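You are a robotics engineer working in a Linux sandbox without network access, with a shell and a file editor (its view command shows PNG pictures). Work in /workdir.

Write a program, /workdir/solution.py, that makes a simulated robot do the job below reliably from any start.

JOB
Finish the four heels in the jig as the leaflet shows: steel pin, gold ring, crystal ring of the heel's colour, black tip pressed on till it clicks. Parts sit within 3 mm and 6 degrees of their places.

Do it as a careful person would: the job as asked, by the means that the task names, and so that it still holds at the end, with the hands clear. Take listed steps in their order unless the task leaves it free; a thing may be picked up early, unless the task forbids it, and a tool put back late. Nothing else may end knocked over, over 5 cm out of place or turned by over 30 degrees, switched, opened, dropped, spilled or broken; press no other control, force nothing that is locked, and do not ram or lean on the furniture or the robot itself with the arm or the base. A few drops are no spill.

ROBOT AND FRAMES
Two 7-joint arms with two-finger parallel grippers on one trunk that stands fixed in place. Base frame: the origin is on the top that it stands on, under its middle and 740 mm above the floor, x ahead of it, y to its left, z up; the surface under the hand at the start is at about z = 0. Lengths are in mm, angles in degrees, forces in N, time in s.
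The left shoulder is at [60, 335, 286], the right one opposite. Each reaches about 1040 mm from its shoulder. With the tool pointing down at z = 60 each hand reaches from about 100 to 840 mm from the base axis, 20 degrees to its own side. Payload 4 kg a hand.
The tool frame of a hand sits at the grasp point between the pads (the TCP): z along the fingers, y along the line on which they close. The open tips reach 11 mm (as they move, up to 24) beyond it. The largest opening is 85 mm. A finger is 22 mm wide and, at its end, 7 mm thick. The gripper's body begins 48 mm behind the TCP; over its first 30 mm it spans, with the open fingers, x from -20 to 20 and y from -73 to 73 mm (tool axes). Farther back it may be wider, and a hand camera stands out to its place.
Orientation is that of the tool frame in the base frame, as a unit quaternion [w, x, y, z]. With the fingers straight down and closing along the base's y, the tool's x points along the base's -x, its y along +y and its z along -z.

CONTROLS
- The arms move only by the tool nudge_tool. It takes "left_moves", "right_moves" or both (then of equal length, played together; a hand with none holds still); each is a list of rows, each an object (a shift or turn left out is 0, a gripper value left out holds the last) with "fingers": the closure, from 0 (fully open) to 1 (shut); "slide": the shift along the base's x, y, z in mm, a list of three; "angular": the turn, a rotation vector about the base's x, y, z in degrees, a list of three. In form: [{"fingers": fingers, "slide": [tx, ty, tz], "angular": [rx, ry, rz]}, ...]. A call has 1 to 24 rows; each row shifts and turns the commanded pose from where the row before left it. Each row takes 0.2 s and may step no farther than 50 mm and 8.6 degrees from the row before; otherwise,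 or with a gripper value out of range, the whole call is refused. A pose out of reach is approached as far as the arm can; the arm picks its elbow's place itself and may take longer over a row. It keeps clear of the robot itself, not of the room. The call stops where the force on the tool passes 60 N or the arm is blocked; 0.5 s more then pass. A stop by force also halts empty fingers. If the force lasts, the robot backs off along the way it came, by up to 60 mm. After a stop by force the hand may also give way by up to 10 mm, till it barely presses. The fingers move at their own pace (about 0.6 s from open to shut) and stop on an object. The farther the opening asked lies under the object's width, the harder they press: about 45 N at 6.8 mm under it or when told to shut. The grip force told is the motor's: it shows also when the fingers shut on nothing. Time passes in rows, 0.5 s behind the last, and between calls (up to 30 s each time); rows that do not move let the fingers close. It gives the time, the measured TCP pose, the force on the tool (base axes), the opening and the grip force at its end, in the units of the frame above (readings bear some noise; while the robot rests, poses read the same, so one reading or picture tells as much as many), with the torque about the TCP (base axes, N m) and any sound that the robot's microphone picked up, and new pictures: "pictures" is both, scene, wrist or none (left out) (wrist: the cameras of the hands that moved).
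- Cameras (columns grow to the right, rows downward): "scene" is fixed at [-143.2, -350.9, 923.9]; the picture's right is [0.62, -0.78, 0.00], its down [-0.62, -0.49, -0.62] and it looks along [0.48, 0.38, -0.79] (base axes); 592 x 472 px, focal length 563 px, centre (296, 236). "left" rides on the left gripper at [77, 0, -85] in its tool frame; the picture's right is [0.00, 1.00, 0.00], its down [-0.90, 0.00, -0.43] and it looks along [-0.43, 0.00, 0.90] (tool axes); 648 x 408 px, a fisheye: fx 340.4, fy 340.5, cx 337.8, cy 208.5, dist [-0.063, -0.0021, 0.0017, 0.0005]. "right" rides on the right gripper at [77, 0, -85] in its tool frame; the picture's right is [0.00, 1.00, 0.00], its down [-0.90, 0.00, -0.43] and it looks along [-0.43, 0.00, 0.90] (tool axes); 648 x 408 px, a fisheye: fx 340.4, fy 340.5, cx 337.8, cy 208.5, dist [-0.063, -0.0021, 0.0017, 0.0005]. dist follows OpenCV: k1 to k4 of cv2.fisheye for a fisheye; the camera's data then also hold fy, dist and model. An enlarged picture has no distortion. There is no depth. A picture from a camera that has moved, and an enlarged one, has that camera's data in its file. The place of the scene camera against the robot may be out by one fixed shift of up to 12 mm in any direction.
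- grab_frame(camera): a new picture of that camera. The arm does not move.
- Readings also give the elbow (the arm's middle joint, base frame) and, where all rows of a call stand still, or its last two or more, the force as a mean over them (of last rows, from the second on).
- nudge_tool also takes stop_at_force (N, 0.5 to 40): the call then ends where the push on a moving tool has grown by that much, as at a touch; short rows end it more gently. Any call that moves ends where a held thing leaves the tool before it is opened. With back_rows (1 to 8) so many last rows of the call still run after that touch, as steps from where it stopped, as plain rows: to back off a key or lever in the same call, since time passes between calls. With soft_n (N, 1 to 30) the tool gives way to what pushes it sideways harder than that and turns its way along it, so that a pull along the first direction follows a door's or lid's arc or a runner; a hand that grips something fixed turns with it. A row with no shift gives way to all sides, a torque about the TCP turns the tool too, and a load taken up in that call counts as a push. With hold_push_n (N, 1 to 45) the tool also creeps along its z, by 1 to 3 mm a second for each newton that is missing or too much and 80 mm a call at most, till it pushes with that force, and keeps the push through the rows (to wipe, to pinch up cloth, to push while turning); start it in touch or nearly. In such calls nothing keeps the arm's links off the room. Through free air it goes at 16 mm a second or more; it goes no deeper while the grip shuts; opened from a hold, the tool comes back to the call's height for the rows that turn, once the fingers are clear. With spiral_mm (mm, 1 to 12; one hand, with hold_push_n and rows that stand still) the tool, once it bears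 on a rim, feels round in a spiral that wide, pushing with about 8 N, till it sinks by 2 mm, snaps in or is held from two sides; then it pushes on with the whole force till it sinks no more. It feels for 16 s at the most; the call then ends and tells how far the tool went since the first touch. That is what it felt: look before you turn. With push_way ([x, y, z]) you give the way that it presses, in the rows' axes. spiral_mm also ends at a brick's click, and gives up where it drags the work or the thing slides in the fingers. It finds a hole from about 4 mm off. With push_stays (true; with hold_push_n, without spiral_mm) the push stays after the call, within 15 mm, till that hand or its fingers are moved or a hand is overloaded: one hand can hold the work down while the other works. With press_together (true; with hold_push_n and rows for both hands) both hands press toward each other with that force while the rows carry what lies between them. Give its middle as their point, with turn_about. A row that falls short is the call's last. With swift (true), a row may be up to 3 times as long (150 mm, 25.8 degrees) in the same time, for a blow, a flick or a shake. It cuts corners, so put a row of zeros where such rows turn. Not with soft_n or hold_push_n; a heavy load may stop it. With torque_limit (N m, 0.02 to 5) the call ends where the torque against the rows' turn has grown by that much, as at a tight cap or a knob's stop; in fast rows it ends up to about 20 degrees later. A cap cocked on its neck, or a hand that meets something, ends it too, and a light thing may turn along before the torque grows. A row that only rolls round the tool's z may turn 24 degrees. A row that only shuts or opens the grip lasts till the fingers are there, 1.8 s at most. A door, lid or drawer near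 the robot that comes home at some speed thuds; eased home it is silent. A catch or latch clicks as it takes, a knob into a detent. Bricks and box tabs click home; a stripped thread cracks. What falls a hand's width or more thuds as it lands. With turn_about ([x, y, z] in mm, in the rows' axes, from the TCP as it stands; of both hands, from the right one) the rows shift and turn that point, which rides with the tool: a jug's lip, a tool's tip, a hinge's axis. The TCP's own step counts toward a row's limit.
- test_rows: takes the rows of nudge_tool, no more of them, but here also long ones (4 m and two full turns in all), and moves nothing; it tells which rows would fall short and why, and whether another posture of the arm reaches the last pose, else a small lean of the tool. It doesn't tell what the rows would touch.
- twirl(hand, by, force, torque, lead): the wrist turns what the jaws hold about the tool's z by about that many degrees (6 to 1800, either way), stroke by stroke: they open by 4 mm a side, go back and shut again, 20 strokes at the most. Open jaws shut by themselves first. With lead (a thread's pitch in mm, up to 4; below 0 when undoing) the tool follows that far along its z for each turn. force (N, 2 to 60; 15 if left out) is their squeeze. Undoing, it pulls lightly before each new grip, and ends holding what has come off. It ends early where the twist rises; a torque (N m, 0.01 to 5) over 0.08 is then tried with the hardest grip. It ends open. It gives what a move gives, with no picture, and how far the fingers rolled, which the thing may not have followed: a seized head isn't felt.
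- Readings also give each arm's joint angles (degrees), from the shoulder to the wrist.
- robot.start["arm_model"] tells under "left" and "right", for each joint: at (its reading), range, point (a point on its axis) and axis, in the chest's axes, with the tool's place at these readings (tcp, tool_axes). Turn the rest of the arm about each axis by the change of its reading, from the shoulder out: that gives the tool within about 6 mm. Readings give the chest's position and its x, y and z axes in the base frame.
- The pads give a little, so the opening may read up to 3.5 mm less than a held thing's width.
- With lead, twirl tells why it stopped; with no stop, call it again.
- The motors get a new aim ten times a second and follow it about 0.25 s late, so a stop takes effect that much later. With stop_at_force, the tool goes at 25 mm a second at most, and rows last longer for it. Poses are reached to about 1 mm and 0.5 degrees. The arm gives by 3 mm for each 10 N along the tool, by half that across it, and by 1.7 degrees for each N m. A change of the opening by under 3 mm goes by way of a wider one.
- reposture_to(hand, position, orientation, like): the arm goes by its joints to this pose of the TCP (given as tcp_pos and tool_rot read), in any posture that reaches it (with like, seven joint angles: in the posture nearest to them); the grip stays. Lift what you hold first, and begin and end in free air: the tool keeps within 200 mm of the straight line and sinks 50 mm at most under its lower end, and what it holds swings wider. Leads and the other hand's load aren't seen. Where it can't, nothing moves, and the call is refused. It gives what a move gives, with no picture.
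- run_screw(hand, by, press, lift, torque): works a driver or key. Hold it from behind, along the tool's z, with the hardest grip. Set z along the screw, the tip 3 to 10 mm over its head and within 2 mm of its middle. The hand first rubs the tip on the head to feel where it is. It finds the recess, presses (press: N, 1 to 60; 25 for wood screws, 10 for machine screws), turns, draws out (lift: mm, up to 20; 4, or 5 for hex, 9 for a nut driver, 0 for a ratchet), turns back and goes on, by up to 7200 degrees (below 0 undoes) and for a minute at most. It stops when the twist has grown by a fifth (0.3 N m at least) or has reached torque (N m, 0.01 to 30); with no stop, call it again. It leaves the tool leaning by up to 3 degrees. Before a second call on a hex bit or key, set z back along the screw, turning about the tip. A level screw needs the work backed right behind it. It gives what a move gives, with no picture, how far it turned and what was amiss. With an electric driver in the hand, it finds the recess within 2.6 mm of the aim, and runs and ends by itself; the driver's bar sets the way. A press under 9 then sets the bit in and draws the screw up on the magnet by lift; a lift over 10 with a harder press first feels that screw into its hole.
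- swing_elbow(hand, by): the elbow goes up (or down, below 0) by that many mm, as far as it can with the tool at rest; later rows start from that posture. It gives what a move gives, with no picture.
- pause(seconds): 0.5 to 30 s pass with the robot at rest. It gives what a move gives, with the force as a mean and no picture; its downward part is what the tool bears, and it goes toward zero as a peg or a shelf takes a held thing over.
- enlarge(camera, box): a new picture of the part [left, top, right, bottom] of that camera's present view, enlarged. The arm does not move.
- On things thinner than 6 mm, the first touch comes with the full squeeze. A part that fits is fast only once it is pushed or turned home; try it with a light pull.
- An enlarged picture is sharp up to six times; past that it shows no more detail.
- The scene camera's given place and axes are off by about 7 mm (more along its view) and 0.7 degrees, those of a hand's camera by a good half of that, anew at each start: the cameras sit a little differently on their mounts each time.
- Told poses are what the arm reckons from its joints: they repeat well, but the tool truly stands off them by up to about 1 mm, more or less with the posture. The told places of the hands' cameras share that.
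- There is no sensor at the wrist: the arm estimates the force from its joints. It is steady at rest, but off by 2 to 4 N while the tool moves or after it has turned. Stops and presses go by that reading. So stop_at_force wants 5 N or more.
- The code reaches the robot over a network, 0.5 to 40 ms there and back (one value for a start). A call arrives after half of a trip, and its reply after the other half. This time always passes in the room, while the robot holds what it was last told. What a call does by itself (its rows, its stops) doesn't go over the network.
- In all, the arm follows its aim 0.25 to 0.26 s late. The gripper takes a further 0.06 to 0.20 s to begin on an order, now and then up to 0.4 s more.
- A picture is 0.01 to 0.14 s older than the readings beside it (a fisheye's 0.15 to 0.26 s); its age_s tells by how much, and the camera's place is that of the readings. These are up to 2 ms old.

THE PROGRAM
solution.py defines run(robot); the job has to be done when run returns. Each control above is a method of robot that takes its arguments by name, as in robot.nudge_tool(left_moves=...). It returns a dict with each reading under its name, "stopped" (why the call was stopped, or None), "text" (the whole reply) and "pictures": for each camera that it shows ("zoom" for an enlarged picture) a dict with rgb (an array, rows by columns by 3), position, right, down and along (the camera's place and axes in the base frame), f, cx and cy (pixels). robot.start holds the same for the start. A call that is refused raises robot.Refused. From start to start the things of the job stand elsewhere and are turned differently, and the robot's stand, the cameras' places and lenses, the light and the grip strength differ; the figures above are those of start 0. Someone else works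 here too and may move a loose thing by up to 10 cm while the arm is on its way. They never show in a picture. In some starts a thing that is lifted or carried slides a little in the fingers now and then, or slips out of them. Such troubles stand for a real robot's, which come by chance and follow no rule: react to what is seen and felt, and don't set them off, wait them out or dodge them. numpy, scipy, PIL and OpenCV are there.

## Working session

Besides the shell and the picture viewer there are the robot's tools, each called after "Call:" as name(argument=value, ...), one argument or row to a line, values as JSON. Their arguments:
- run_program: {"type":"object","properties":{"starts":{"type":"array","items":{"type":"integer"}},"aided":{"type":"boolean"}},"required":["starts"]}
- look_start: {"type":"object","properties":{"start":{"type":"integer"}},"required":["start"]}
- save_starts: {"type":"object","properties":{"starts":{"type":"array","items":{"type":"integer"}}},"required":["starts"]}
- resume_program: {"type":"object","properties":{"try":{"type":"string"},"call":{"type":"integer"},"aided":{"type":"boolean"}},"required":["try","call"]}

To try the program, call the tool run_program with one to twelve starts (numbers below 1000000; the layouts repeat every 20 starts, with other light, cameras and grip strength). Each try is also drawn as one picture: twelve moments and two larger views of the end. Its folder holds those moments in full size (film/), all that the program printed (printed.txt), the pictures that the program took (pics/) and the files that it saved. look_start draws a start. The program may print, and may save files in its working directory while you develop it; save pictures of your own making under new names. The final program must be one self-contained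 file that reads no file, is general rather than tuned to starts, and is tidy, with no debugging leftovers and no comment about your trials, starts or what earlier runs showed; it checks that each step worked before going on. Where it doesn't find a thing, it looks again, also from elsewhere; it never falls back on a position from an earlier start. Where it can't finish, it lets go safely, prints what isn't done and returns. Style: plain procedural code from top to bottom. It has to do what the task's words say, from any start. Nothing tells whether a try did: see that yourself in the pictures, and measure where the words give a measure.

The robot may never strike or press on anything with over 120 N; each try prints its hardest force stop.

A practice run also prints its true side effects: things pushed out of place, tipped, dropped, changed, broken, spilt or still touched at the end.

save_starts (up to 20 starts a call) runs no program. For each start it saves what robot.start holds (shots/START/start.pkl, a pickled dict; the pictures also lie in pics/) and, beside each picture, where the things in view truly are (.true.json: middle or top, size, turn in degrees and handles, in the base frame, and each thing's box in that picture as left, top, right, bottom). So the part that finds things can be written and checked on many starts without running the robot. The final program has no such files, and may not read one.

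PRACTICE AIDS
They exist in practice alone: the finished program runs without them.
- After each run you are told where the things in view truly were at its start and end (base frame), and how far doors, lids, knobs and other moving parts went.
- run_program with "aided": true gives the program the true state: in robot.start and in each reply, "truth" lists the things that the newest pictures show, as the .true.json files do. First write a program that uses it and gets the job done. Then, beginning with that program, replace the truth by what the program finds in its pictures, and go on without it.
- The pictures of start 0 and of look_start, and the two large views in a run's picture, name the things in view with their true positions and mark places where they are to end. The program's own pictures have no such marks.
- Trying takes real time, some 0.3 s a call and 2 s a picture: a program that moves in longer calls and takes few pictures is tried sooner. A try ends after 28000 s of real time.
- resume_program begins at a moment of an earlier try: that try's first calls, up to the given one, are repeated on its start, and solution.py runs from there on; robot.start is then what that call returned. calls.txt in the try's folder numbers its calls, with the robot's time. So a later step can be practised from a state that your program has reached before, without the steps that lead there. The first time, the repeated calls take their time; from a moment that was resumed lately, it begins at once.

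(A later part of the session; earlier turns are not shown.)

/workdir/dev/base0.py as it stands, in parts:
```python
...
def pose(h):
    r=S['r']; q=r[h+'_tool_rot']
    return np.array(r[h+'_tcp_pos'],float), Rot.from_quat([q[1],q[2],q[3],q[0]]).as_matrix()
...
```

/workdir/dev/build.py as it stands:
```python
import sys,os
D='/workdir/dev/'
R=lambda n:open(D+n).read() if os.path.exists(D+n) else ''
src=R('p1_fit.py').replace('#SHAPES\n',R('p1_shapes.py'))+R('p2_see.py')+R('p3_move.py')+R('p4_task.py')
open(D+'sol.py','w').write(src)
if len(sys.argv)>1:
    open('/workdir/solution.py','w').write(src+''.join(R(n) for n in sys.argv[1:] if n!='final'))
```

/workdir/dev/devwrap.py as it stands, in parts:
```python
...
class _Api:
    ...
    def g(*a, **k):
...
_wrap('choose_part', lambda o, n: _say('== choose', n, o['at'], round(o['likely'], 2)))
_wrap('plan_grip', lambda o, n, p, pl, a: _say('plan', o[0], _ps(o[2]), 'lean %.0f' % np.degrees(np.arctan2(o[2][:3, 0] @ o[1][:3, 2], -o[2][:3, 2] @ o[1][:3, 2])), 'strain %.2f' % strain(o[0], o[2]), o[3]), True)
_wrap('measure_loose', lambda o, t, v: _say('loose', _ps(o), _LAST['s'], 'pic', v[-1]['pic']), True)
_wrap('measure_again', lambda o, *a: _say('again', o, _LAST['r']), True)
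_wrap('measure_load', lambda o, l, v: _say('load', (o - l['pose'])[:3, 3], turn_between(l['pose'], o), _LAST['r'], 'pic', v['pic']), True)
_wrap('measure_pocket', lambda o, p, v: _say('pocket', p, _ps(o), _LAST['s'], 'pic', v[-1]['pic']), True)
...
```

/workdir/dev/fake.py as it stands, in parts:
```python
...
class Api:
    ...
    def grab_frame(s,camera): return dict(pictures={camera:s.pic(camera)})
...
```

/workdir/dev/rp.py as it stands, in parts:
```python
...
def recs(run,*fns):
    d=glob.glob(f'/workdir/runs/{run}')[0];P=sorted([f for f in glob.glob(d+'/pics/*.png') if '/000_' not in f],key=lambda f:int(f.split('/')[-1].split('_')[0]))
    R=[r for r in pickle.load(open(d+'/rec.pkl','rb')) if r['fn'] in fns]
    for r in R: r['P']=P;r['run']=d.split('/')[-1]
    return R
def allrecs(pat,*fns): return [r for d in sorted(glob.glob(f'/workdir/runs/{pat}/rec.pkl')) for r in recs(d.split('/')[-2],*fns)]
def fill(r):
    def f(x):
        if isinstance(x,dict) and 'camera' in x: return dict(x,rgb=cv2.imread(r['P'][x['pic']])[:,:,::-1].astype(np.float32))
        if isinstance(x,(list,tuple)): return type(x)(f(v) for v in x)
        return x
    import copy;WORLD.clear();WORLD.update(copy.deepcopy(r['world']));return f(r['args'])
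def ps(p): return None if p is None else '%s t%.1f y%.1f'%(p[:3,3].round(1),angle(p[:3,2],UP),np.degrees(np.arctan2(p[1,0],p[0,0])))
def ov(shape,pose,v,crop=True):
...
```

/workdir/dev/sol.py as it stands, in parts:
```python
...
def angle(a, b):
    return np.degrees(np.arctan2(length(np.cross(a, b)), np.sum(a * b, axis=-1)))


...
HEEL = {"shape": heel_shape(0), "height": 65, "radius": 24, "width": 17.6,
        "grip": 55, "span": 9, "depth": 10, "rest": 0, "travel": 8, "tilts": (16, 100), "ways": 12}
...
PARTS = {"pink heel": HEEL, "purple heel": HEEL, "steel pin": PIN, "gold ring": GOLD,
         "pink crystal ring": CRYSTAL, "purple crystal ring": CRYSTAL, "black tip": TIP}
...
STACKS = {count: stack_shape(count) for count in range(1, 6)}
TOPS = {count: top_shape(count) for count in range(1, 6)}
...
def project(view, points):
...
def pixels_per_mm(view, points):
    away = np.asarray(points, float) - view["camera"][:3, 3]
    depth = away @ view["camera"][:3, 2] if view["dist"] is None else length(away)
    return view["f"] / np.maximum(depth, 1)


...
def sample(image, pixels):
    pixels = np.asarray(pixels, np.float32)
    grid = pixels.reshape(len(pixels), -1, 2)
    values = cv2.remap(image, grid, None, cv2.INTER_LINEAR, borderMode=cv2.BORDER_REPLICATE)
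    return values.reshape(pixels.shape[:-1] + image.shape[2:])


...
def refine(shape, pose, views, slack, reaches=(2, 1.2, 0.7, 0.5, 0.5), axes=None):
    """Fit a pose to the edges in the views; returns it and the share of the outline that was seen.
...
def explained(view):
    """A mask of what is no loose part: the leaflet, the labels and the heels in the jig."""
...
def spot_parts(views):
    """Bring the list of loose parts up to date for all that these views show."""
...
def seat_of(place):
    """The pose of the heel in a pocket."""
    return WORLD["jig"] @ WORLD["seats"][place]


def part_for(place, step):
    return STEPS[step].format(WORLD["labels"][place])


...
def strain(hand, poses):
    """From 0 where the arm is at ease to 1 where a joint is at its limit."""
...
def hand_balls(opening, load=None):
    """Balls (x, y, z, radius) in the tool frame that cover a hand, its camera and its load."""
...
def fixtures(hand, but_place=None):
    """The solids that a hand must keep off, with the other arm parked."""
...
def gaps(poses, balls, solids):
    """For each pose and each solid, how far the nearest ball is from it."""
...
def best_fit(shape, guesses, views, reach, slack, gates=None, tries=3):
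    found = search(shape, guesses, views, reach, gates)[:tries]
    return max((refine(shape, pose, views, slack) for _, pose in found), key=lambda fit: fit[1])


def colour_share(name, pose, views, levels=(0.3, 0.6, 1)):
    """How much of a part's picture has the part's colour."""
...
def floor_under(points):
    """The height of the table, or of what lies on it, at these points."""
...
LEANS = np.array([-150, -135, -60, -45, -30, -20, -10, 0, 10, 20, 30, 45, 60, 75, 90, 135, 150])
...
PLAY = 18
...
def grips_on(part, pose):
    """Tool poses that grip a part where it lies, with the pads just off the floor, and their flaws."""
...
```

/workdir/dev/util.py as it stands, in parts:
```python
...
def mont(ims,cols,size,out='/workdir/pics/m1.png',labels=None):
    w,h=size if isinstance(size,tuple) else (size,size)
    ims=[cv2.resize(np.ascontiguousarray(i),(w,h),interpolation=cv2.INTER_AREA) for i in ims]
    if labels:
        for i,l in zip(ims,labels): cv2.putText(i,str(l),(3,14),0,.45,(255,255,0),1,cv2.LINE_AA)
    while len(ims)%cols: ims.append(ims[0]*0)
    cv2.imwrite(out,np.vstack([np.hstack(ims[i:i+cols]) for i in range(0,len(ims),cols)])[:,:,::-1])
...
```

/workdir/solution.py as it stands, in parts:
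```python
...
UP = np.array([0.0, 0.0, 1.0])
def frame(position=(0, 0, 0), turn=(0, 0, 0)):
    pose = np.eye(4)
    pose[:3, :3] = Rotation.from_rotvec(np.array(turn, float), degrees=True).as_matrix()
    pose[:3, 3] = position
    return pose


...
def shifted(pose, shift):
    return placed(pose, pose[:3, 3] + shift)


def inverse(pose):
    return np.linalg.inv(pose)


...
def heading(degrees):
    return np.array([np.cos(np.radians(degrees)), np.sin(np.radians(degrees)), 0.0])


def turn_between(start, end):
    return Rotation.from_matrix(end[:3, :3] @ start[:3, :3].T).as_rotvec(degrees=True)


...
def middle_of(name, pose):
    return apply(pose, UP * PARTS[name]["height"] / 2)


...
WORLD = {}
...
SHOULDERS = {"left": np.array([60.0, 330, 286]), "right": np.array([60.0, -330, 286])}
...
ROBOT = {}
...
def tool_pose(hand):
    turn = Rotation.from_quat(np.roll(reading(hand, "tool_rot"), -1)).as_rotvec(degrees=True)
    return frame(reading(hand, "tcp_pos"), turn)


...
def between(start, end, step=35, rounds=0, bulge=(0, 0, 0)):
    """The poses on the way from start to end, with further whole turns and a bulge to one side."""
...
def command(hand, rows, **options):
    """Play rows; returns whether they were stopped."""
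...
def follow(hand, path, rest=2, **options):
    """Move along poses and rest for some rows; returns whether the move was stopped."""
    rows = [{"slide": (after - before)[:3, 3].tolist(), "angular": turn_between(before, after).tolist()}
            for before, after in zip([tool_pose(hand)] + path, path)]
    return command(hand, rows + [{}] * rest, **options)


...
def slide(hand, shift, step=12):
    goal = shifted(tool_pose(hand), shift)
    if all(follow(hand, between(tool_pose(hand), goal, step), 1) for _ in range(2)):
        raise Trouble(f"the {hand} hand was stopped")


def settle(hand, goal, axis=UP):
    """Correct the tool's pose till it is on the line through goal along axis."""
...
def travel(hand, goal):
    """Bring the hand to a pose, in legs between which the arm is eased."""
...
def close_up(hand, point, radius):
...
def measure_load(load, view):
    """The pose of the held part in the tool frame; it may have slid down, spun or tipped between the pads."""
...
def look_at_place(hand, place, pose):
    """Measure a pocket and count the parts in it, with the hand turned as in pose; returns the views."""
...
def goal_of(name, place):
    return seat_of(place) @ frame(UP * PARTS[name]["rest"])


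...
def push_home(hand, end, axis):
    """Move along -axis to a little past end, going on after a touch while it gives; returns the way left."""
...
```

```bash
cd /workdir/dev; cat > res.py <<'E'
"""res.py run call testfile : build a solution that restores the state at that call and runs test() from testfile"""
import sys,pickle,base64,subprocess,numpy as np
run,call,tf=sys.argv[1],int(sys.argv[2]),sys.argv[3]
subprocess.run(['python3','/workdir/dev/build.py','devwrap.py'])
R=[r for r in pickle.load(open(f'/workdir/runs/{run}/rec.pkl','rb')) if r.get('call',1e9)<=call]
st=dict(world=R[-1]['world'],mounts={},greys={},load=None)
def walk(x):
    if isinstance(x,dict) and 'camera' in x: st['mounts'][x['hand']]=np.linalg.inv(x['tool'])@x['camera'];st['greys'][x['hand']]=x['grey'];st['hand']=x['hand']
    elif isinstance(x,(list,tuple)):
        for v in x: walk(v)
for r in R:
    walk(r['args'])
    if r['fn']=='measure_load': st['load']=dict(r['args'][0],pose=r['out'])
    if r['fn']=='plan_grip': st['load']=None
def plain(x):
    if isinstance(x,np.ndarray): return 'np.array(%r)'%(x.tolist(),)
    if isinstance(x,dict): return '{'+','.join('%r:%s'%(k,plain(v)) for k,v in x.items())+'}'
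    if isinstance(x,(list,tuple)): return '['+','.join(plain(v) for v in x)+']'
    return repr(x.item() if isinstance(x,np.generic) else x)
open('/workdir/solution.py','a').write('''
_ST=%s
def _run(robot):
    ROBOT.update(api=robot, reply=robot.start, clicked=False, loads=dict.fromkeys(SHOULDERS), mounts=_ST['mounts'], calibrated=dict.fromkeys(SHOULDERS, 1), greys=_ST['greys'])
    robot.start=dict(robot.start,pictures={h:robot.grab_frame(camera=h)['pictures'][h] for h in SHOULDERS})
    ROBOT['reply']=robot.pause(seconds=.5)
    WORLD.update(_ST['world']); ROBOT['loads'][_ST['hand']]=_ST['load']
    test(_ST['hand'])
'''%plain(st)+open(tf).read())
E
cat > t1.py <<'E'
def test(hand):
    load=ROBOT['loads'][hand];place=0;rng=np.random.default_rng(1)
    slide(hand,UP*15)
    for k in range(14):
        end=goal_of(load['name'],place)@inverse(load['pose'])
        look_at_place(hand,place,end);before=load['pose']
        load['pose']=measure_load(load,close_up(hand,middle_of(load['name'],tool_pose(hand)@load['pose']),38))
        goal=goal_of(load['name'],place);axis=goal[:3,2]
        if k%2==0: err=frame(1.8*heading(k/2*360/7),UP*rng.choice([-2,0,2]))
        end=goal@err@inverse(load['pose']);t0=ROBOT['reply']['time']
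        travel(hand,shifted(end,axis*20))
        if k%2==0:
            settle(hand,shifted(end,axis*12),axis)
            l0=push_home(hand,end,axis)
            command(hand,[{}]*2,hold_push_n=8,spiral_mm=4,push_way=(-axis).tolist())
            msg=str(ROBOT['reply']['stopped'])[:60]+ROBOT['reply']['text'].split('\n')[-1][:110]
        else:
            at=lambda y,z,t:goal@err@frame((0,y-22,z),(t,0,0))@frame((0,22,0))@inverse(load['pose'])
            follow(hand,between(tool_pose(hand),at(3,12,8)))
            a=follow(hand,between(tool_pose(hand),at(3,6,8),2)+between(at(3,6,8),at(-1.5,4,8),2)+[at(-1.5,4,t) for t in (6,4,2,0)]+[at(0,3,0)],0,stop_at_force=12)
            l0=(tool_pose(hand)-end)[:3,3]@axis;msg=str(a)
            push_home(hand,end,axis)
        print(k,err[:2,3],'seat',goal[:2,3],'moved',turn_between(before,load['pose']),'l0 %.1f left %.1f'%(l0,(tool_pose(hand)-end)[:3,3]@axis),'%.0fs'%(ROBOT['reply']['time']-t0),msg)
        slide(hand,axis*20)
E
python3 res.py 010_start5 70 t1.py
```

```text
(no output)
```

Call:
resume_program(
  try="010_start5",
  call=70,
  aided=true,
)

```text
start 5: the program ran to its end; ended at 394 s after 158 calls; force stops 0; side effects: heel is still touched; picture: runs/011_start5/film.png
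truly, at the start (base frame, mm): heel jig middle [218.0, 395.0, 19.0], turned 89.0 degrees; pink heel middle [425.0, 579.0, 42.0], turned -14.0 degrees; steel heel pin middle [480.0, 55.0, 39.0], turned -90.0 degrees; gold ring middle [455.0, 211.0, 13.0], turned -67.0 degrees; pink crystal ring middle [536.0, 270.0, 13.0], turned 152.0 degrees; pink heel middle [443.0, 421.0, 42.0], turned 88.0 degrees; steel heel pin middle [480.0, 15.0, 39.0], turned -90.0 degrees; gold ring middle [459.0, -146.0, 13.0], turned 84.0 degrees; pink crystal ring middle [336.0, -121.0, 13.0], turned -114.0 degrees; purple heel middle [499.0, 587.0, 42.0], turned -41.0 degrees; steel heel pin middle [480.0, -25.0, 39.0], turned -90.0 degrees; gold ring middle [302.0, 244.0, 13.0], turned 65.0 degrees; purple crystal ring middle [218.0, 121.0, 13.0], turned -95.0 degrees; purple heel middle [332.0, 381.0, 42.0], turned 29.0 degrees; steel heel pin middle [480.0, -65.0, 39.0], turned -90.0 degrees; gold ring middle [361.0, -162.0, 13.0], turned 93.0 degrees
truly, at the end (base frame, mm): heel jig middle [218.0, 397.0, 19.0], turned 89.0 degrees; pink heel middle [424.0, 579.0, 42.0], turned -14.0 degrees; steel heel pin middle [480.0, 55.0, 39.0], turned -90.0 degrees; gold ring middle [455.0, 211.0, 13.0], turned -67.0 degrees; pink crystal ring middle [536.0, 270.0, 13.0], turned 152.0 degrees; pink heel middle [212.0, 290.0, 74.0], turned 89.0 degrees; steel heel pin middle [480.0, 15.0, 39.0], turned -90.0 degrees; gold ring middle [459.0, -146.0, 13.0], turned 84.0 degrees; pink crystal ring middle [336.0, -121.0, 13.0], turned -114.0 degrees; purple heel middle [499.0, 587.0, 42.0], turned -41.0 degrees; steel heel pin middle [480.0, -25.0, 39.0], turned -90.0 degrees; gold ring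 middle [302.0, 244.0, 13.0], turned 64.0 degrees; purple crystal ring middle [218.0, 121.0, 13.0], turned -95.0 degrees; purple heel middle [332.0, 381.0, 42.0], turned 29.0 degrees; steel heel pin middle [480.0, -65.0, 39.0], turned -90.0 degrees; gold ring middle [361.0, -162.0, 13.0], turned 93.0 degrees
0 [1.8 0. ] seat [209.2 287. ] moved [ 0.9 -0.   1.2] l0 6.2 left -0.3 10s stopped in row 2 (left hand): it sank and bears again, or isstopped in row 2 (left hand): it sank and bears again, or is held from two sides; the commanded pose is now th
1 [1.8 0. ] seat [209.3 287.1] moved [-0.1 -0.2 -0.3] l0 5.1 left 0.1 8s False
2 [1.1 1.4] seat [209.5 287. ] moved [-0.3 -0.5  0.2] l0 5.5 left -0.8 9s stopped in row 2 (left hand): it sank and bears again, or isstopped in row 2 (left hand): it sank and bears again, or is held from two sides; the commanded pose is now th
3 [1.1 1.4] seat [209.4 287.2] moved [ 0.2 -0.1 -0. ] l0 3.0 left 0.2 8s False
4 [-0.4  1.8] seat [208.8 287. ] moved [-0.   0.9 -0. ] l0 6.0 left -0.7 24s Nonechest axes: [[1.0, 0.0, 0.0001], [0.0, 1.0, 0.0001], [-0.0001, -0.0001, 1.0]]
5 [-0.4  1.8] seat [209.3 286.9] moved [-1.   2.4 -1.5] l0 3.6 left -0.1 14s False
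6 [-1.6  0.8] seat [209.2 286.8] moved [ 0.5 -1.7  1.1] l0 0.8 left -1.2 28s Nonechest axes: [[1.0, 0.0, 0.0], [0.0, 1.0, 0.0001], [0.0, -0.0001, 1.0]]
7 [-1.6  0.8] seat [208.6 289.3] moved [-0.8  2.3 -1.4] l0 3.4 left 0.5 14s False
8 [-1.6 -0.8] seat [208.9 289.2] moved [ 0.2  0.2 -0.4] l0 6.1 left -0.2 18s stopped in row 2 (left hand): it sank and bears again, or isstopped in row 2 (left hand): it sank and bears again, or is held from two sides; the commanded pose is now th
9 [-1.6 -0.8] seat [208.4 289. ] moved [-0.4  1.2  0.2] l0 3.7 left 1.4 13s False
10 [-0.4 -1.8] seat [208.7 289. ] moved [-0.2 -0.3 -1.8] l0 5.7 left 0.3 19s stopped in row 2 (left hand): it sank and bears again, or isstopped in row 2 (left hand): it sank and bears again, or is held from two sides; the commanded pose is now th
11 [-0.4 -1.8] seat [209.1 289. ] moved [-0.6 -0.3 -0.7] l0 4.1 left 0.2 12s False
12 [ 1.1 -1.4] seat [209. 289.] moved [-0.  -1.2  0.1] l0 -0.3 left -0.1 19s stopped in row 2 (left hand): it sank and bears again, or isstopped in row 2 (left hand): it sank and bears again, or is held from two sides; the commanded pose is now th
13 [ 1.1 -1.4] seat [208.7 288.6] moved [ 0.1  0.2 -0.4] l0 3.6 left -0.2 12s False
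```

```bash
cd /workdir; for s in 2 9 18; do echo "--- $s"; grep -E -B4 'slipped' runs/010_start$s/log.txt | grep -E 'grasp|slipped|stack|pocket' | cut -c1-110; done;  grep -E -B3 'no hand|no steel|missed|no longer|no pink|no purple' runs/010_start{0,2,3,9,18}/log.txt | grep -E 'choose|loose|TROUBLE' | cut -c10-150
```

```text
--- 2
 388.5 c242 grasp 16.8 34.8
 393.7 c244 TROUBLE in command the purple heel slipped out of the fingers
 593.6 c380 grasp 6.0 33.4
 599.6 c382 TROUBLE in command the steel pin slipped out of the fingers
--- 9
 369.1 c219 grasp 17.7 30.8
 382.1 c225 TROUBLE in command the pink heel slipped out of the fingers
1111.0 c707 grasp 17.7 30.7
1115.9 c709 TROUBLE in command the black tip slipped out of the fingers
1180.7 c752 grasp 17.7 31.3
1185.3 c754 TROUBLE in command the black tip slipped out of the fingers
--- 18
 458.5 c294 grasp 5.9 19.2
 466.1 c297 TROUBLE in command the steel pin slipped out of the fingers
start0/log.txt- 171.2 c107 == choose purple heel [272.4 236.3  30. ] 0.97
start0/log.txt: 196.5 c118 TROUBLE in measure_loose no purple heel shows where it was expected
start2/log.txt- 303.7 c187 loose [310.4 555.9   9.3] t0.1 y70 0.88 pic 43
start2/log.txt: 318.6 c198 TROUBLE in pick_up the fingers missed the purple heel
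start2/log.txt- 844.7 c541 == choose steel pin [423.9 379.4  12. ] 0.5
start2/log.txt: 851.7 c546 TROUBLE in measure_loose no steel pin shows where it was expected
start2/log.txt- 912.8 c583 loose [565.1 399.7  10.7] t89.5 y91 0.65 pic 151
start2/log.txt: 912.8 c583 TROUBLE in plan_grip no hand can grip the steel pin
start2/log.txt- 958.8 c612 == choose steel pin [401.1 239.2  12. ] 0.5
start2/log.txt: 970.3 c617 TROUBLE in measure_loose no steel pin shows where it was expected
start2/log.txt-1013.4 c646 == choose steel pin [ 104.5 -308.9   12. ] 0.62
start2/log.txt:1013.4 c646 TROUBLE in plan_grip no hand can grip the steel pin
start3/log.txt- 212.7 c121 loose [263.4 537.9   9.8] t0.3 y-156 0.91 pic 32
start3/log.txt: 217.9 c124 TROUBLE in measure_again the part no longer shows at its place
start3/log.txt- 809.2 c544 == choose purple crystal ring [737.1 818.4  14. ] 0.45
start3/log.txt: 809.2 c544 TROUBLE in plan_grip no hand can grip the purple crystal ring
start3/log.txt- 849.3 c572 == choose purple crystal ring [736.6 854.2  14. ] 0.33
start3/log.txt: 849.3 c572 TROUBLE in plan_grip no hand can grip the purple crystal ring
start3/log.txt- 895.3 c601 == choose purple crystal ring [737.  828.9  14. ] 0.83
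start3/log.txt: 895.3 c601 TROUBLE in plan_grip no hand can grip the purple crystal ring
start9/log.txt-  64.3 c40 == choose pink heel [348.7 552.   30. ] 0.97
start9/log.txt:  78.2 c46 TROUBLE in measure_loose no pink heel shows where it was expected
start9/log.txt- 431.2 c257 == choose pink heel [558.  162.8  30. ] 0.95
start9/log.txt- 442.2 c262 loose [535.9 166.7  33.1] t105.2 y-36 0.75 pic 70
start9/log.txt: 442.2 c262 TROUBLE in plan_grip no hand can grip the pink heel
start9/log.txt- 501.8 c292 == choose pink heel [558.7 164.   30. ] 0.94
start9/log.txt- 513.1 c297 loose [536.1 166.7  32.4] t105.0 y-35 0.76 pic 83
start9/log.txt: 513.1 c297 TROUBLE in plan_grip no hand can grip the pink heel
start9/log.txt- 573.5 c329 == choose pink heel [556.8 160.2  30. ] 0.94
start9/log.txt- 585.1 c334 loose [535.9 166.6  32.4] t104.9 y-33 0.74 pic 96
start9/log.txt: 585.1 c334 TROUBLE in plan_grip no hand can grip the pink heel
start18/log.txt- 582.7 c368 == choose steel pin [52.5 54.8 12. ] 0.62
start18/log.txt: 606.3 c378 TROUBLE in measure_loose no steel pin shows where it was expected
start18/log.txt- 751.2 c465 loose [ 319.4 -325.    -1.6] t81.9 y-176 0.58 pic 123
start18/log.txt: 751.2 c465 TROUBLE in plan_grip no hand can grip the steel pin
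```

```bash
cd /workdir/dev; cat > c3.py <<'E'
from rp import *
ims=[]
for run,calls in (('010_start2',(583,)),('010_start9',(262,)),('010_start18',(378,465))):
    for r in recs(run,'measure_loose'):
        if r['call'] in calls:
            t,V=fill(r);print(run,t['at'],ps(r.get('out')),'mat',ps(WORLD['mat'][0]),WORLD['mat'][1],'leaf',WORLD['leaflet'][0][:3,3],WORLD['leaflet'][1])
            ims+=[ov(PARTS[t['name']]['shape'],r.get('out'),v,False) for v in V]
mont(ims,4,340)
E
python3 c3.py
```

```text
010_start2 [563.22 375.15  12.  ] [565.1 399.7  10.7] t89.5 y91.5 mat [396. 270.   0.] t0.0 y-90.0 [490.5 190.5] leaf [648.85 507.   142.66] 216.49996948242188
010_start9 [557.99 162.84  30.  ] [535.9 166.7  33.1] t105.2 y-35.7 mat [396. 270.   0.] t0.0 y-90.0 [490.5 190.5] leaf [648.85 484.5  142.66] 221.0
010_start18 [52.53 54.84 12.  ] None mat [396. 171.   0.] t0.0 y-90.0 [490.5 190.5] leaf [648.85 400.5  142.66] 230.0
010_start18 [ 336.3  -311.33   12.  ] [ 319.4 -325.    -1.6] t81.9 y-175.6 mat [396. 171.   0.] t0.0 y-90.0 [490.5 190.5] leaf [648.85 400.5  142.66] 230.0
```

View /workdir/pics/m1.png

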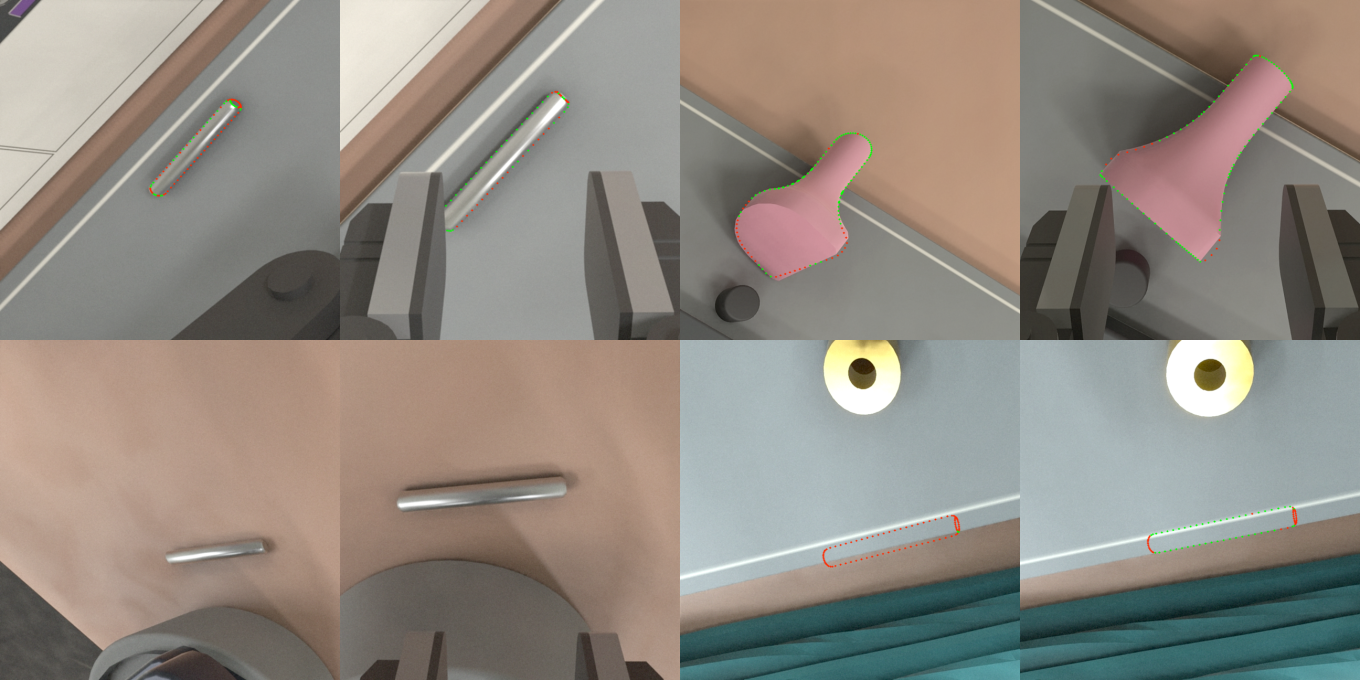

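```bash
cd /workdir/dev; cat > c4.py <<'E'
from rp import *
for run,call in (('010_start2',583),('010_start9',262)):
    r=[r for r in recs(run,'plan_grip') if r['call']==call][0];name,pose,place,_=fill(r);part=PARTS[name]
    tilt=angle(pose[:3,2],UP)
    if part is not HEEL: pose = frame(pose[:3, 3], UP * np.degrees(np.arctan2(pose[1, 2], pose[0, 2]))) @ frame(turn=(0, tilt, 0))
    G,c=grips_on(part,pose);ok=np.isfinite(c);print(name,ok.sum())
    for h in SHOULDERS:
        so=fixtures(h);st=strain(h,G[ok]);g=gaps(G[ok],hand_balls(part['width']+PLAY),so);I=np.argwhere(ok)
        for k in np.argsort(-g.min(1)+100*(st>=1))[:5]:
            P=G[ok][k];b=hand_balls(part['width']+PLAY);j=g[k].argmin();bb=np.argmin([gaps(P[None],x[None],[so[j]])[0,0] for x in b])
            print(h,I[k][0]*15,LEANS[I[k][1]],'z',P[:3,2],'y',P[:3,1],'cost %.1f strain %.2f gap %.1f'%(c[ok][k],st[k],g[k].min()),j,so[j][0][:3,3],b[bb])
E
python3 c4.py
```

```text
steel pin 413
left 180 90 z [ 0.   -0.01 -1.  ] y [-1.   -0.03  0.  ] cost 3.8 strain 0.00 gap -8.3 12 [686.89 507.   130.3 ] [  0.  -48.4 -60.   24. ]
left 180 90 z [ 0.   -0.01 -1.  ] y [-1.   -0.03  0.  ] cost 2.5 strain 0.00 gap -8.6 12 [686.89 507.   130.3 ] [  0.  -48.4 -60.   24. ]
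left 180 90 z [ 0.   -0.01 -1.  ] y [-1.   -0.03  0.  ] cost 3.8 strain 0.00 gap -8.8 12 [686.89 507.   130.3 ] [  0.  -48.4 -60.   24. ]
left 0 0 z [-0.03  1.   -0.01] y [1.   0.03 0.  ] cost 1.2 strain 0.69 gap -47.1 11 [396. 270.   0.] [   0.    0. -305.   62.]
left 0 0 z [-0.03  1.   -0.01] y [1.   0.03 0.  ] cost 1.0 strain 0.69 gap -47.1 11 [396. 270.   0.] [   0.    0. -305.   62.]
right 0 0 z [-0.03  1.   -0.01] y [1.   0.03 0.  ] cost 1.2 strain 0.66 gap -47.1 11 [396. 270.   0.] [   0.    0. -305.   62.]
right 0 0 z [-0.03  1.   -0.01] y [1.   0.03 0.  ] cost 1.0 strain 0.66 gap -47.1 11 [396. 270.   0.] [   0.    0. -305.   62.]
right 0 0 z [-0.03  1.   -0.01] y [1.   0.03 0.  ] cost 1.2 strain 0.66 gap -47.1 11 [396. 270.   0.] [   0.    0. -305.   62.]
right 270 60 z [ 0.85  0.53 -0.  ] y [ 0.   -0.01 -1.  ] cost 6.6 strain 0.79 gap -60.9 0 [   0.    0. -100.] [  0.   48.4 -60.   24. ]
right 90 -60 z [ 0.85  0.53 -0.  ] y [-0.    0.01  1.  ] cost 8.1 strain 0.79 gap -60.9 0 [   0.    0. -100.] [  0.  -48.4 -60.   24. ]
pink heel 829
left 345 135 z [ 0.46 -0.21 -0.86] y [-0.17 -0.97  0.14] cost 4.2 strain 0.94 gap 5.2 11 [396. 270.   0.] [ -6.   -21.3   17.42   5.  ]
left 0 135 z [ 0.5  -0.03 -0.86] y [-0.24 -0.96 -0.11] cost 4.7 strain 0.82 gap 4.1 11 [396. 270.   0.] [-6.   21.3  17.42  5.  ]
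left 0 135 z [ 0.5  -0.03 -0.86] y [-0.24 -0.96 -0.11] cost 4.2 strain 0.80 gap 4.1 11 [396. 270.   0.] [-6.   21.3  17.42  5.  ]
left 0 135 z [ 0.5  -0.03 -0.86] y [-0.24 -0.96 -0.11] cost 4.7 strain 0.78 gap 4.0 11 [396. 270.   0.] [-6.   21.3  17.42  5.  ]
left 345 135 z [ 0.46 -0.21 -0.86] y [-0.17 -0.97  0.14] cost 5.0 strain 0.97 gap 4.0 11 [396. 270.   0.] [ -6.   -21.3   17.42   5.  ]
right 345 150 z [ 0.67 -0.22 -0.7 ] y [-0.17 -0.97  0.14] cost 3.8 strain 0.12 gap 6.1 11 [396. 270.   0.] [ -6.   -21.3   17.42   5.  ]
right 345 135 z [ 0.46 -0.21 -0.86] y [-0.17 -0.97  0.14] cost 4.2 strain 0.47 gap 5.2 11 [396. 270.   0.] [ -6.   -21.3   17.42   5.  ]
right 0 135 z [ 0.5  -0.03 -0.86] y [-0.24 -0.96 -0.11] cost 4.7 strain 0.00 gap 4.1 11 [396. 270.   0.] [-6.   21.3  17.42  5.  ]
right 0 135 z [ 0.5  -0.03 -0.86] y [-0.24 -0.96 -0.11] cost 4.2 strain 0.00 gap 4.1 11 [396. 270.   0.] [-6.   21.3  17.42  5.  ]
right 0 150 z [ 0.7  -0.1  -0.71] y [-0.24 -0.96 -0.11] cost 4.0 strain 0.00 gap 4.1 11 [396. 270.   0.] [-6.   21.3  17.42  5.  ]
```

```bash
cd /workdir/dev; cat > c3.py <<'E'
from rp import *
ims=[];L=[]
for r in allrecs('010_*','measure_loose'):
    t=r['args'][0];o=r.get('out')
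    if t['name']=='black tip' and (o is None or angle(o[:3,2],UP)>5 or (r['run']=='010_start19' and r['t']>880)):
        t,V=fill(r);print(r['run'],r['call'],t['at'],ps(o))
        if len(ims)<12:
          for v in V:
            c=project(v,middle_of('black tip',o));rr=int(16*pixels_per_mm(v,t['at']))
            im=cv2.getRectSubPix(v['rgb'].astype(np.uint8),(2*rr,2*rr),tuple(map(float,c)));ims.append(np.clip((im/255.)**.6*330,0,255).astype(np.uint8));L.append(r['run'][9:]+' c%d'%r['call'])
r=[r for r in recs('010_start19','measure_load')][-1];l,v=fill(r);ims.append(np.clip((v['rgb']/255.)**.6*330,0,255).astype(np.uint8))
mont(ims,6,220,labels=L)
E
python3 c3.py
```

```text
010_start19 621 [574.93  25.13  14.  ] [574.1  22.9   9.3] t0.1 y0.0
010_start19 653 [191.39 -15.55  14.  ] [183.6 -15.3   9.3] t89.6 y-173.4
010_start19 774 [374.89  81.8   14.  ] [373.9  80.    9.7] t0.3 y-0.0
010_start19 890 [351.51  62.2   14.  ] [350.5  60.1   8.4] t0.3 y-0.0
010_start19 1003 [350.59  60.78  14.  ] [349.9  59.2  10.4] t0.2 y-0.0
010_start19 1121 [350.99  60.67  14.  ] [350.4  59.4   9.3] t0.3 y-0.0
```

View /workdir/pics/m1.png

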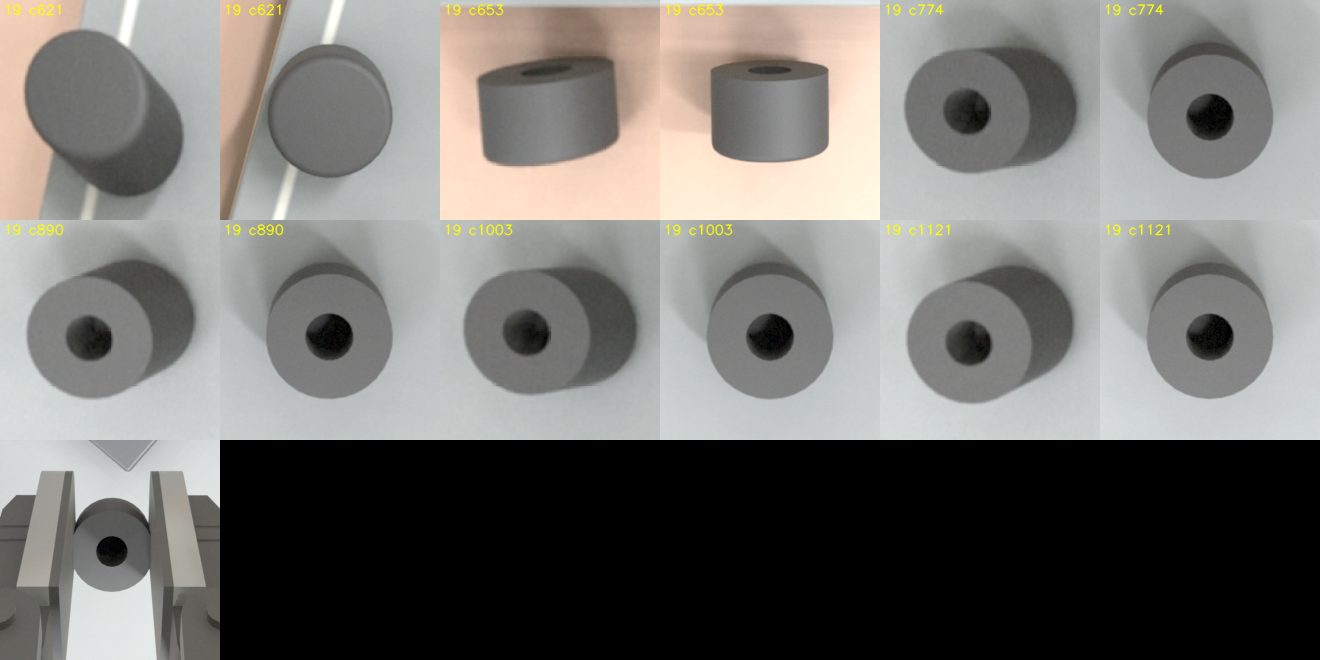

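```bash
cd /workdir/dev; cat > b8.py <<'E'
from rp import *
from multiprocessing import Pool
def one(r):
    pl,c,V=fill(r);d=WORLD['done'][pl];name=part_for(pl,c-1)
    pose,share=best_fit(STACKS[c],[seat_of(pl)],V,10,(3,3,2,.7,.7,.5))
    top=refine(TOPS[c],pose,V,(.4,.4,.3,.01,.01,.01),(1.2,.7,.5,.5))[1]
    top0=refine(TOPS[c],pose,V[:1],(.4,.4,.3,.01,.01,.01),(1.2,.7,.5,.5))[1]
    n2=part_for(pl,min(c-1,3));tint=colour_share(n2,pose@frame(UP*PARTS[n2]['rest']),V[1:],[1])
    return (d,c),[share*100,abs(pose-seat_of(pl))[2,3]*10,top*100,top0*100,tint*100]
res={}
with Pool(2) as p:
    for k,row in p.map(one,allrecs(sys.argv[1],'measure_stack')): res.setdefault(k,[]).append(row)
print('share dz*10 top top0 tint')
for c in sorted(res):
    A=np.array(res[c]).round().astype(int);print(c,len(A),*[np.percentile(A,q,axis=0).astype(int) for q in (0,5,50,95,100)])
E
time python3 b8.py '010_*'
cat > c3.py <<'E'
from rp import *
R=recs('010_start3','spot_parts')
for r in R:
    V,=fill(r);spot_parts(V);print(r['call'],[(t['at'].round(),round(t['likely'],2)) for t in WORLD['loose'] if t['name']=='purple crystal ring'],WORLD['leaflet'][0][:3,3],WORLD['leaflet'][1],ps(WORLD['mat'][0]))
print([ps(r['out']) for r in recs('010_start3','measure_loose') if r['args'][0]['name']=='purple crystal ring'])
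V,=fill(R[0])
mont([np.where(explained(v)[...,None],v['rgb']*.5+(0,70,0),v['rgb']).astype(np.uint8) for v in V[3:9]],3,(440,277))
E
python3 c3.py
```

```text
share dz*10 top top0 tint
(1, 1) 92 [ 78   0  78  69 100] [ 84   0  81  85 100] [ 91   3  90  96 100] [ 98  14  98 100 100] [100  18 100 100 100]
(1, 2) 92 [59  0  0  0  0] [65  0  6  0 54] [ 71   3  11   3 100] [ 76  14  22  22 100] [ 81  18  29  33 100]
(2, 2) 91 [ 65   0  66  57 100] [ 77   0  74  72 100] [ 86   4  85  90 100] [ 92  15  92  96 100] [ 95 112  95  98 100]
(2, 3) 91 [50  0 16  8  0] [55  0 18  9  0] [66  5 26 15  0] [71 16 33 24  0] [ 75 117  36  33   0]
(3, 3) 90 [79  0 93 86 66] [86  0 94 92 81] [ 94   3  97  96 100] [ 96  11  99  99 100] [ 98  16 100 100 100]
(3, 4) 90 [68  0 17  8  0] [73  0 19 11  0] [83  6 57 17  0] [87 16 61 27  0] [89 44 88 86 12]
(4, 4) 95 [80  0 75 66 82] [ 83   0  79  70 100] [ 92   4  90  89 100] [ 96  12  96  97 100] [ 97  17  98 100 100]
(4, 5) 97 [25  0  7  0 81] [74  0 15  3 89] [ 81   6  34   9 100] [ 87  30  48  34 100] [ 89 299  56  41 100]
(5, 5) 42 [86  0 91 80  0] [88  0 94 90  0] [ 94   4 100 100   0] [ 97  13 100 100   0] [ 98  17 100 100   0]
40 [(array([397., 235.,  14.]), np.float64(0.96)), (array([199., 266.,  14.]), np.float64(0.15))] [645.85 642.   142.66] 186.5 [393. 471.   0.] t0.0 y-90.0
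153 [(array([737., 818.,  14.]), np.float64(0.45)), (array([397., 235.,  14.]), np.float64(0.95)), (array([199., 265.,  14.]), np.float64(0.19))] [645.85 642.   142.66] 186.5 [393. 471.   0.] t0.0 y-90.0
572 [(array([737., 854.,  14.]), np.float64(0.33)), (array([199., 265.,  14.]), np.float64(0.15))] [645.85 642.   142.66] 186.5 [393. 471.   0.] t0.0 y-90.0
601 [(array([737., 829.,  14.]), np.float64(0.83)), (array([198., 266.,  14.]), np.float64(0.23))] [645.85 642.   142.66] 186.5 [393. 471.   0.] t0.0 y-90.0
635 [(array([737., 829.,  14.]), np.float64(0.83)), (array([199., 265.,  14.]), np.float64(0.15))] [645.85 642.   142.66] 186.5 [393. 471.   0.] t0.0 y-90.0
['[397.2 234.1  10.3] t0.0 y-0.0', '[202.4 265.2   7.1] t45.2 y168.0']
real	1m26.612s
user	2m36.308s
sys	0m10.612s
```

View /workdir/pics/m1.png

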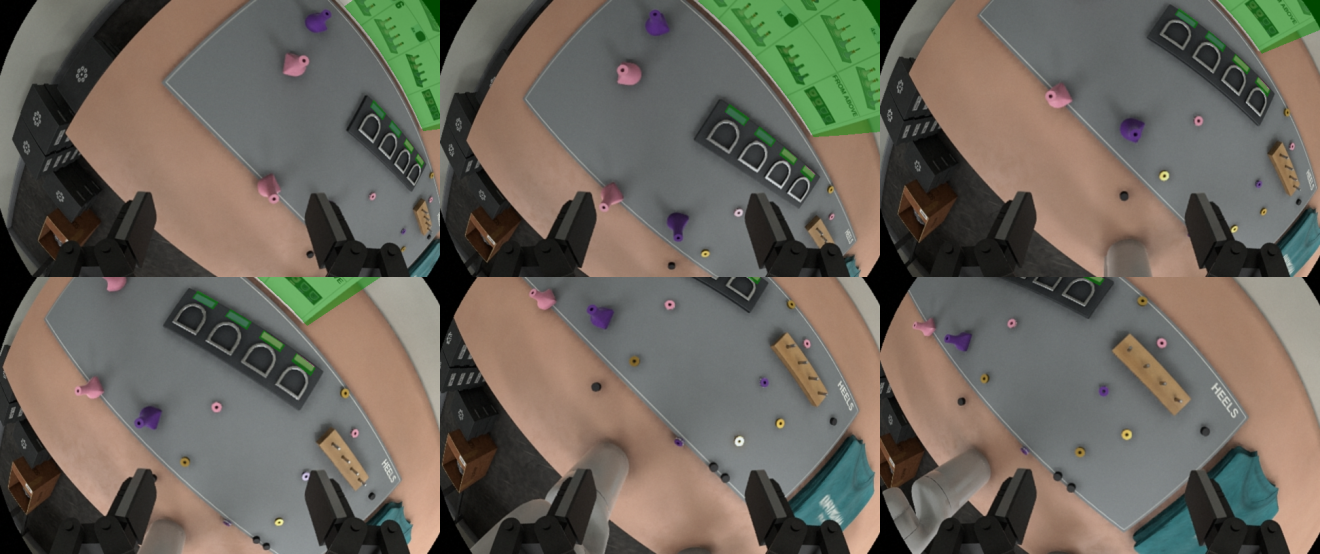

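```bash
cd /workdir/dev; cat > c5.py <<'E'
from rp import *
def stripe_near(view, at, reach, ways=range(0,180,3)):
    along, across = np.meshgrid(np.arange(-reach - 33, reach + 34), np.arange(-reach - 3, reach + 3.1, 0.5))
    level = np.log(cv2.GaussianBlur(view["rgb"], (0, 0), 0.4 + 0.25 * pixels_per_mm(view, at)) + 25)
    found = []
    for way in ways:
        points = at + along[..., None] * heading(way) + across[..., None] * heading(way + 90)
        patch = sample(level, project(view, points))
        if HP: patch = patch - cv2.blur(patch, (1, HP))
        inner, outer = cv2.blur(patch, (41, 1)), cv2.blur(patch, (7, 1))
        spread, *ends = [np.sqrt(abs(cv2.blur(squares.sum(-1), (1, 13)))) for squares in (
            cv2.blur(patch ** 2, (41, 1)) - inner ** 2, *[(inner - np.roll(outer, k, 1)) ** 2 for k in (-29, 29)])]
        _, score, _, (column, row) = cv2.minMaxLoc((np.minimum(*ends) - K * spread)[6:-6, 33:-33])
        found.append((score, points[row + 6, column + 33], way))
    return max(found, key=lambda item: item[0])
if __name__=='__main__':
  ims=[]
  for r in allrecs(sys.argv[1],'measure_loose'):
    t=r['args'][0]
    if t['name']!='steel pin' or 'slot' in t: continue
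    t,V=fill(r);at=t['at'].copy();at[2]=floor_under(at)+3;print(r['run'],r['call'],at)
    for HP,K in ((0,2),(21,2)):
        o=[stripe_near(v,at,12) for v in V];print('   ',HP,K,[(round(s,2),p[:2].round(1).tolist(),w) for s,p,w in o])
    for v,(s,p,w) in zip(V,o):
        im=v['rgb'].astype(np.uint8).copy();q=project(v,[p+i*23.5*heading(w)+j*3*heading(w+90) for i,j in((1,1),(1,-1),(-1,-1),(-1,1))])
        cv2.polylines(im,[q.astype(np.int32)],1,(255,0,0),1);rr=int(36*pixels_per_mm(v,p));ims.append(cv2.getRectSubPix(im,(2*rr,2*rr),tuple(map(float,q.mean(0)))))
  mont(ims,6,200)
E
time python3 c5.py '0*'
```

```text
008_start7 364 [ 440.34 -361.79   12.  ]
    0 2 [(0.44, [434.3, -377.6], 24), (0.74, [440.4, -350.7], 54)]
    21 2 [(0.04, [432.6, -376.9], 18), (0.18, [436.8, -345.9], 150)]
010_start18 378 [52.53 54.84  3.  ]
    0 2 [(0.18, [40.1, 48.0], 177), (0.4, [47.7, 63.6], 156)]
    21 2 [(0.13, [40.1, 48.0], 177), (0.23, [50.3, 64.6], 156)]
010_start18 465 [ 336.3  -311.33   12.  ]
    0 2 [(0.5, [343.4, -300.7], 87), (0.68, [347.3, -299.3], 90)]
    21 2 [(0.08, [336.2, -323.5], 9), (0.05, [334.5, -322.6], 6)]
010_start2 546 [423.95 379.43  24.  ]
    0 2 [(0.75, [436.3, 382.2], 84), (0.62, [440.1, 374.2], 117)]
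    21 2 [(0.14, [415.4, 375.4], 90), (-0.04, [436.9, 376.8], 144)]
010_start2 583 [563.22 375.15  12.  ]
    0 2 [(0.26, [560.3, 373.0], 93), (0.38, [558.5, 385.5], 99)]
    21 2 [(0.12, [560.3, 373.0], 93), (0.17, [561.8, 373.1], 93)]
010_start2 617 [401.11 239.25  12.  ]
    0 2 [(1.07, [405.1, 239.2], 90), (0.46, [408.8, 234.5], 78)]
    21 2 [(0.36, [413.1, 239.2], 90), (0.2, [405.4, 246.2], 6)]
real	0m2.485s
user	0m2.569s
sys	0m0.100s
```

View /workdir/pics/m1.png

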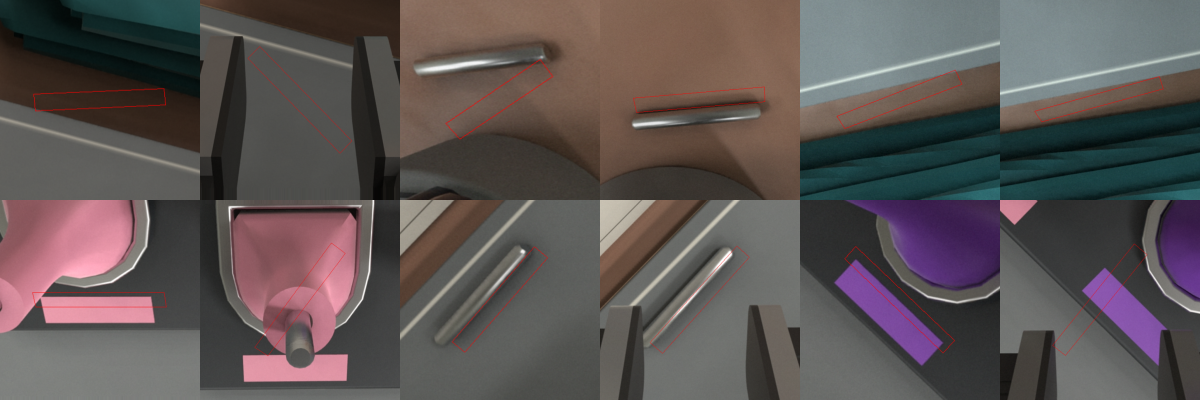

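```bash
cd /workdir/dev; cat > c5.py <<'E'
from rp import *
def gleam_near(views, at, reach, ways=range(0,180,3)):
    along, across = np.meshgrid(np.arange(-reach - 34, reach + 34.1, 0.5), np.arange(-reach - 8, reach + 8.1, 0.5))
    levels = [np.log(cv2.GaussianBlur(view["rgb"].mean(-1), (0, 0), 0.4 + 0.2 * pixels_per_mm(view, at)) + 25) for view in views]
    found = []
    for way in ways:
        points = at + along[..., None] * heading(way) + across[..., None] * heading(way + 90)
        streaks = []
        for view, level in zip(views, levels):
            steep, flat = np.abs(np.gradient(sample(level, project(view, points))))
            streaks.append(np.clip((steep - 2 * flat) / G, 0, 1))
        streaks = np.mean(streaks, axis=0)
        inner, end, side = (cv2.blur(streaks, size) for size in ((89, 13), (15, 13), (89, 5)))
        ends = np.maximum(np.roll(end, 58, 1), np.roll(end, -58, 1))
        sides = (np.roll(side, 12, 0) + np.roll(side, -12, 0)) / 2
        _, score, _, (column, row) = cv2.minMaxLoc((inner - 0.7 * ends - 0.5 * sides)[16:-16, 68:-68])
        found.append((score, points[row + 16, column + 68], way))
    return max(found, key=lambda item: item[0])
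G=.05
if __name__=='__main__':
  ims=[]
  for r in allrecs(sys.argv[1],'measure_loose'):
    t=r['args'][0]
    if t['name']!='steel pin' or 'slot' in t: continue
    t,V=fill(r);at=t['at'].copy();at[2]=floor_under(at)+3;print(r['run'],r['call'],at)
    for G in (.1,.05):
        o=[gleam_near(v,at,12) for v in (V[:1],V[1:],V)];print('   ',G,[(round(s,2),p[:2].round(1).tolist(),w) for s,p,w in o])
    for v,(s,p,w) in zip(V,o):
        im=v['rgb'].astype(np.uint8).copy();q=project(v,[p+i*23.5*heading(w)+j*3*heading(w+90) for i,j in((1,1),(1,-1),(-1,-1),(-1,1))])
        cv2.polylines(im,[q.astype(np.int32)],1,(255,0,0),1);rr=int(36*pixels_per_mm(v,p));ims.append(cv2.getRectSubPix(im,(2*rr,2*rr),tuple(map(float,q.mean(0)))))
  mont(ims,6,160)
E
time python3 c5.py '0*'
```

```text
008_start7 364 [ 440.34 -361.79   12.  ]
    0.1 [(0.14, [452.3, -369.7], 3), (0.24, [448.2, -360.5], 6), (0.17, [447.2, -360.6], 6)]
    0.05 [(0.21, [452.6, -361.2], 171), (0.29, [447.7, -360.0], 6), (0.22, [444.2, -360.4], 6)]
010_start18 378 [52.53 54.84  3.  ]
    0.1 [(0.53, [44.7, 59.4], 153), (0.48, [46.8, 63.0], 162), (0.47, [45.4, 59.7], 156)]
    0.05 [(0.59, [45.0, 59.8], 153), (0.6, [46.8, 63.0], 162), (0.53, [45.8, 59.5], 156)]
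010_start18 465 [ 336.3  -311.33   12.  ]
    0.1 [(0.18, [328.2, -311.1], 9), (0.16, [345.3, -310.9], 9), (0.17, [328.7, -311.0], 9)]
    0.05 [(0.26, [327.7, -311.2], 9), (0.22, [328.7, -311.0], 9), (0.24, [328.7, -311.0], 9)]
010_start2 546 [423.95 379.43  24.  ]
    0.1 [(0.29, [418.9, 375.9], 90), (0.25, [427.5, 362.8], 147), (0.22, [418.9, 375.4], 90)]
    0.05 [(0.32, [418.9, 375.9], 90), (0.29, [427.5, 362.8], 147), (0.24, [418.9, 375.4], 90)]
010_start2 583 [563.22 375.15  12.  ]
    0.1 [(0.48, [566.2, 376.3], 93), (0.58, [566.2, 375.3], 93), (0.52, [566.2, 375.8], 93)]
    0.05 [(0.54, [564.7, 377.1], 90), (0.6, [566.2, 375.8], 93), (0.55, [566.2, 375.8], 93)]
010_start2 617 [401.11 239.25  12.  ]
    0.1 [(0.31, [399.6, 237.7], 90), (0.33, [401.2, 232.2], 87), (0.28, [400.4, 234.8], 87)]
    0.05 [(0.37, [398.1, 233.1], 81), (0.37, [401.2, 232.2], 87), (0.33, [401.1, 237.2], 90)]
real	0m4.396s
user	0m4.474s
sys	0m0.116s
```

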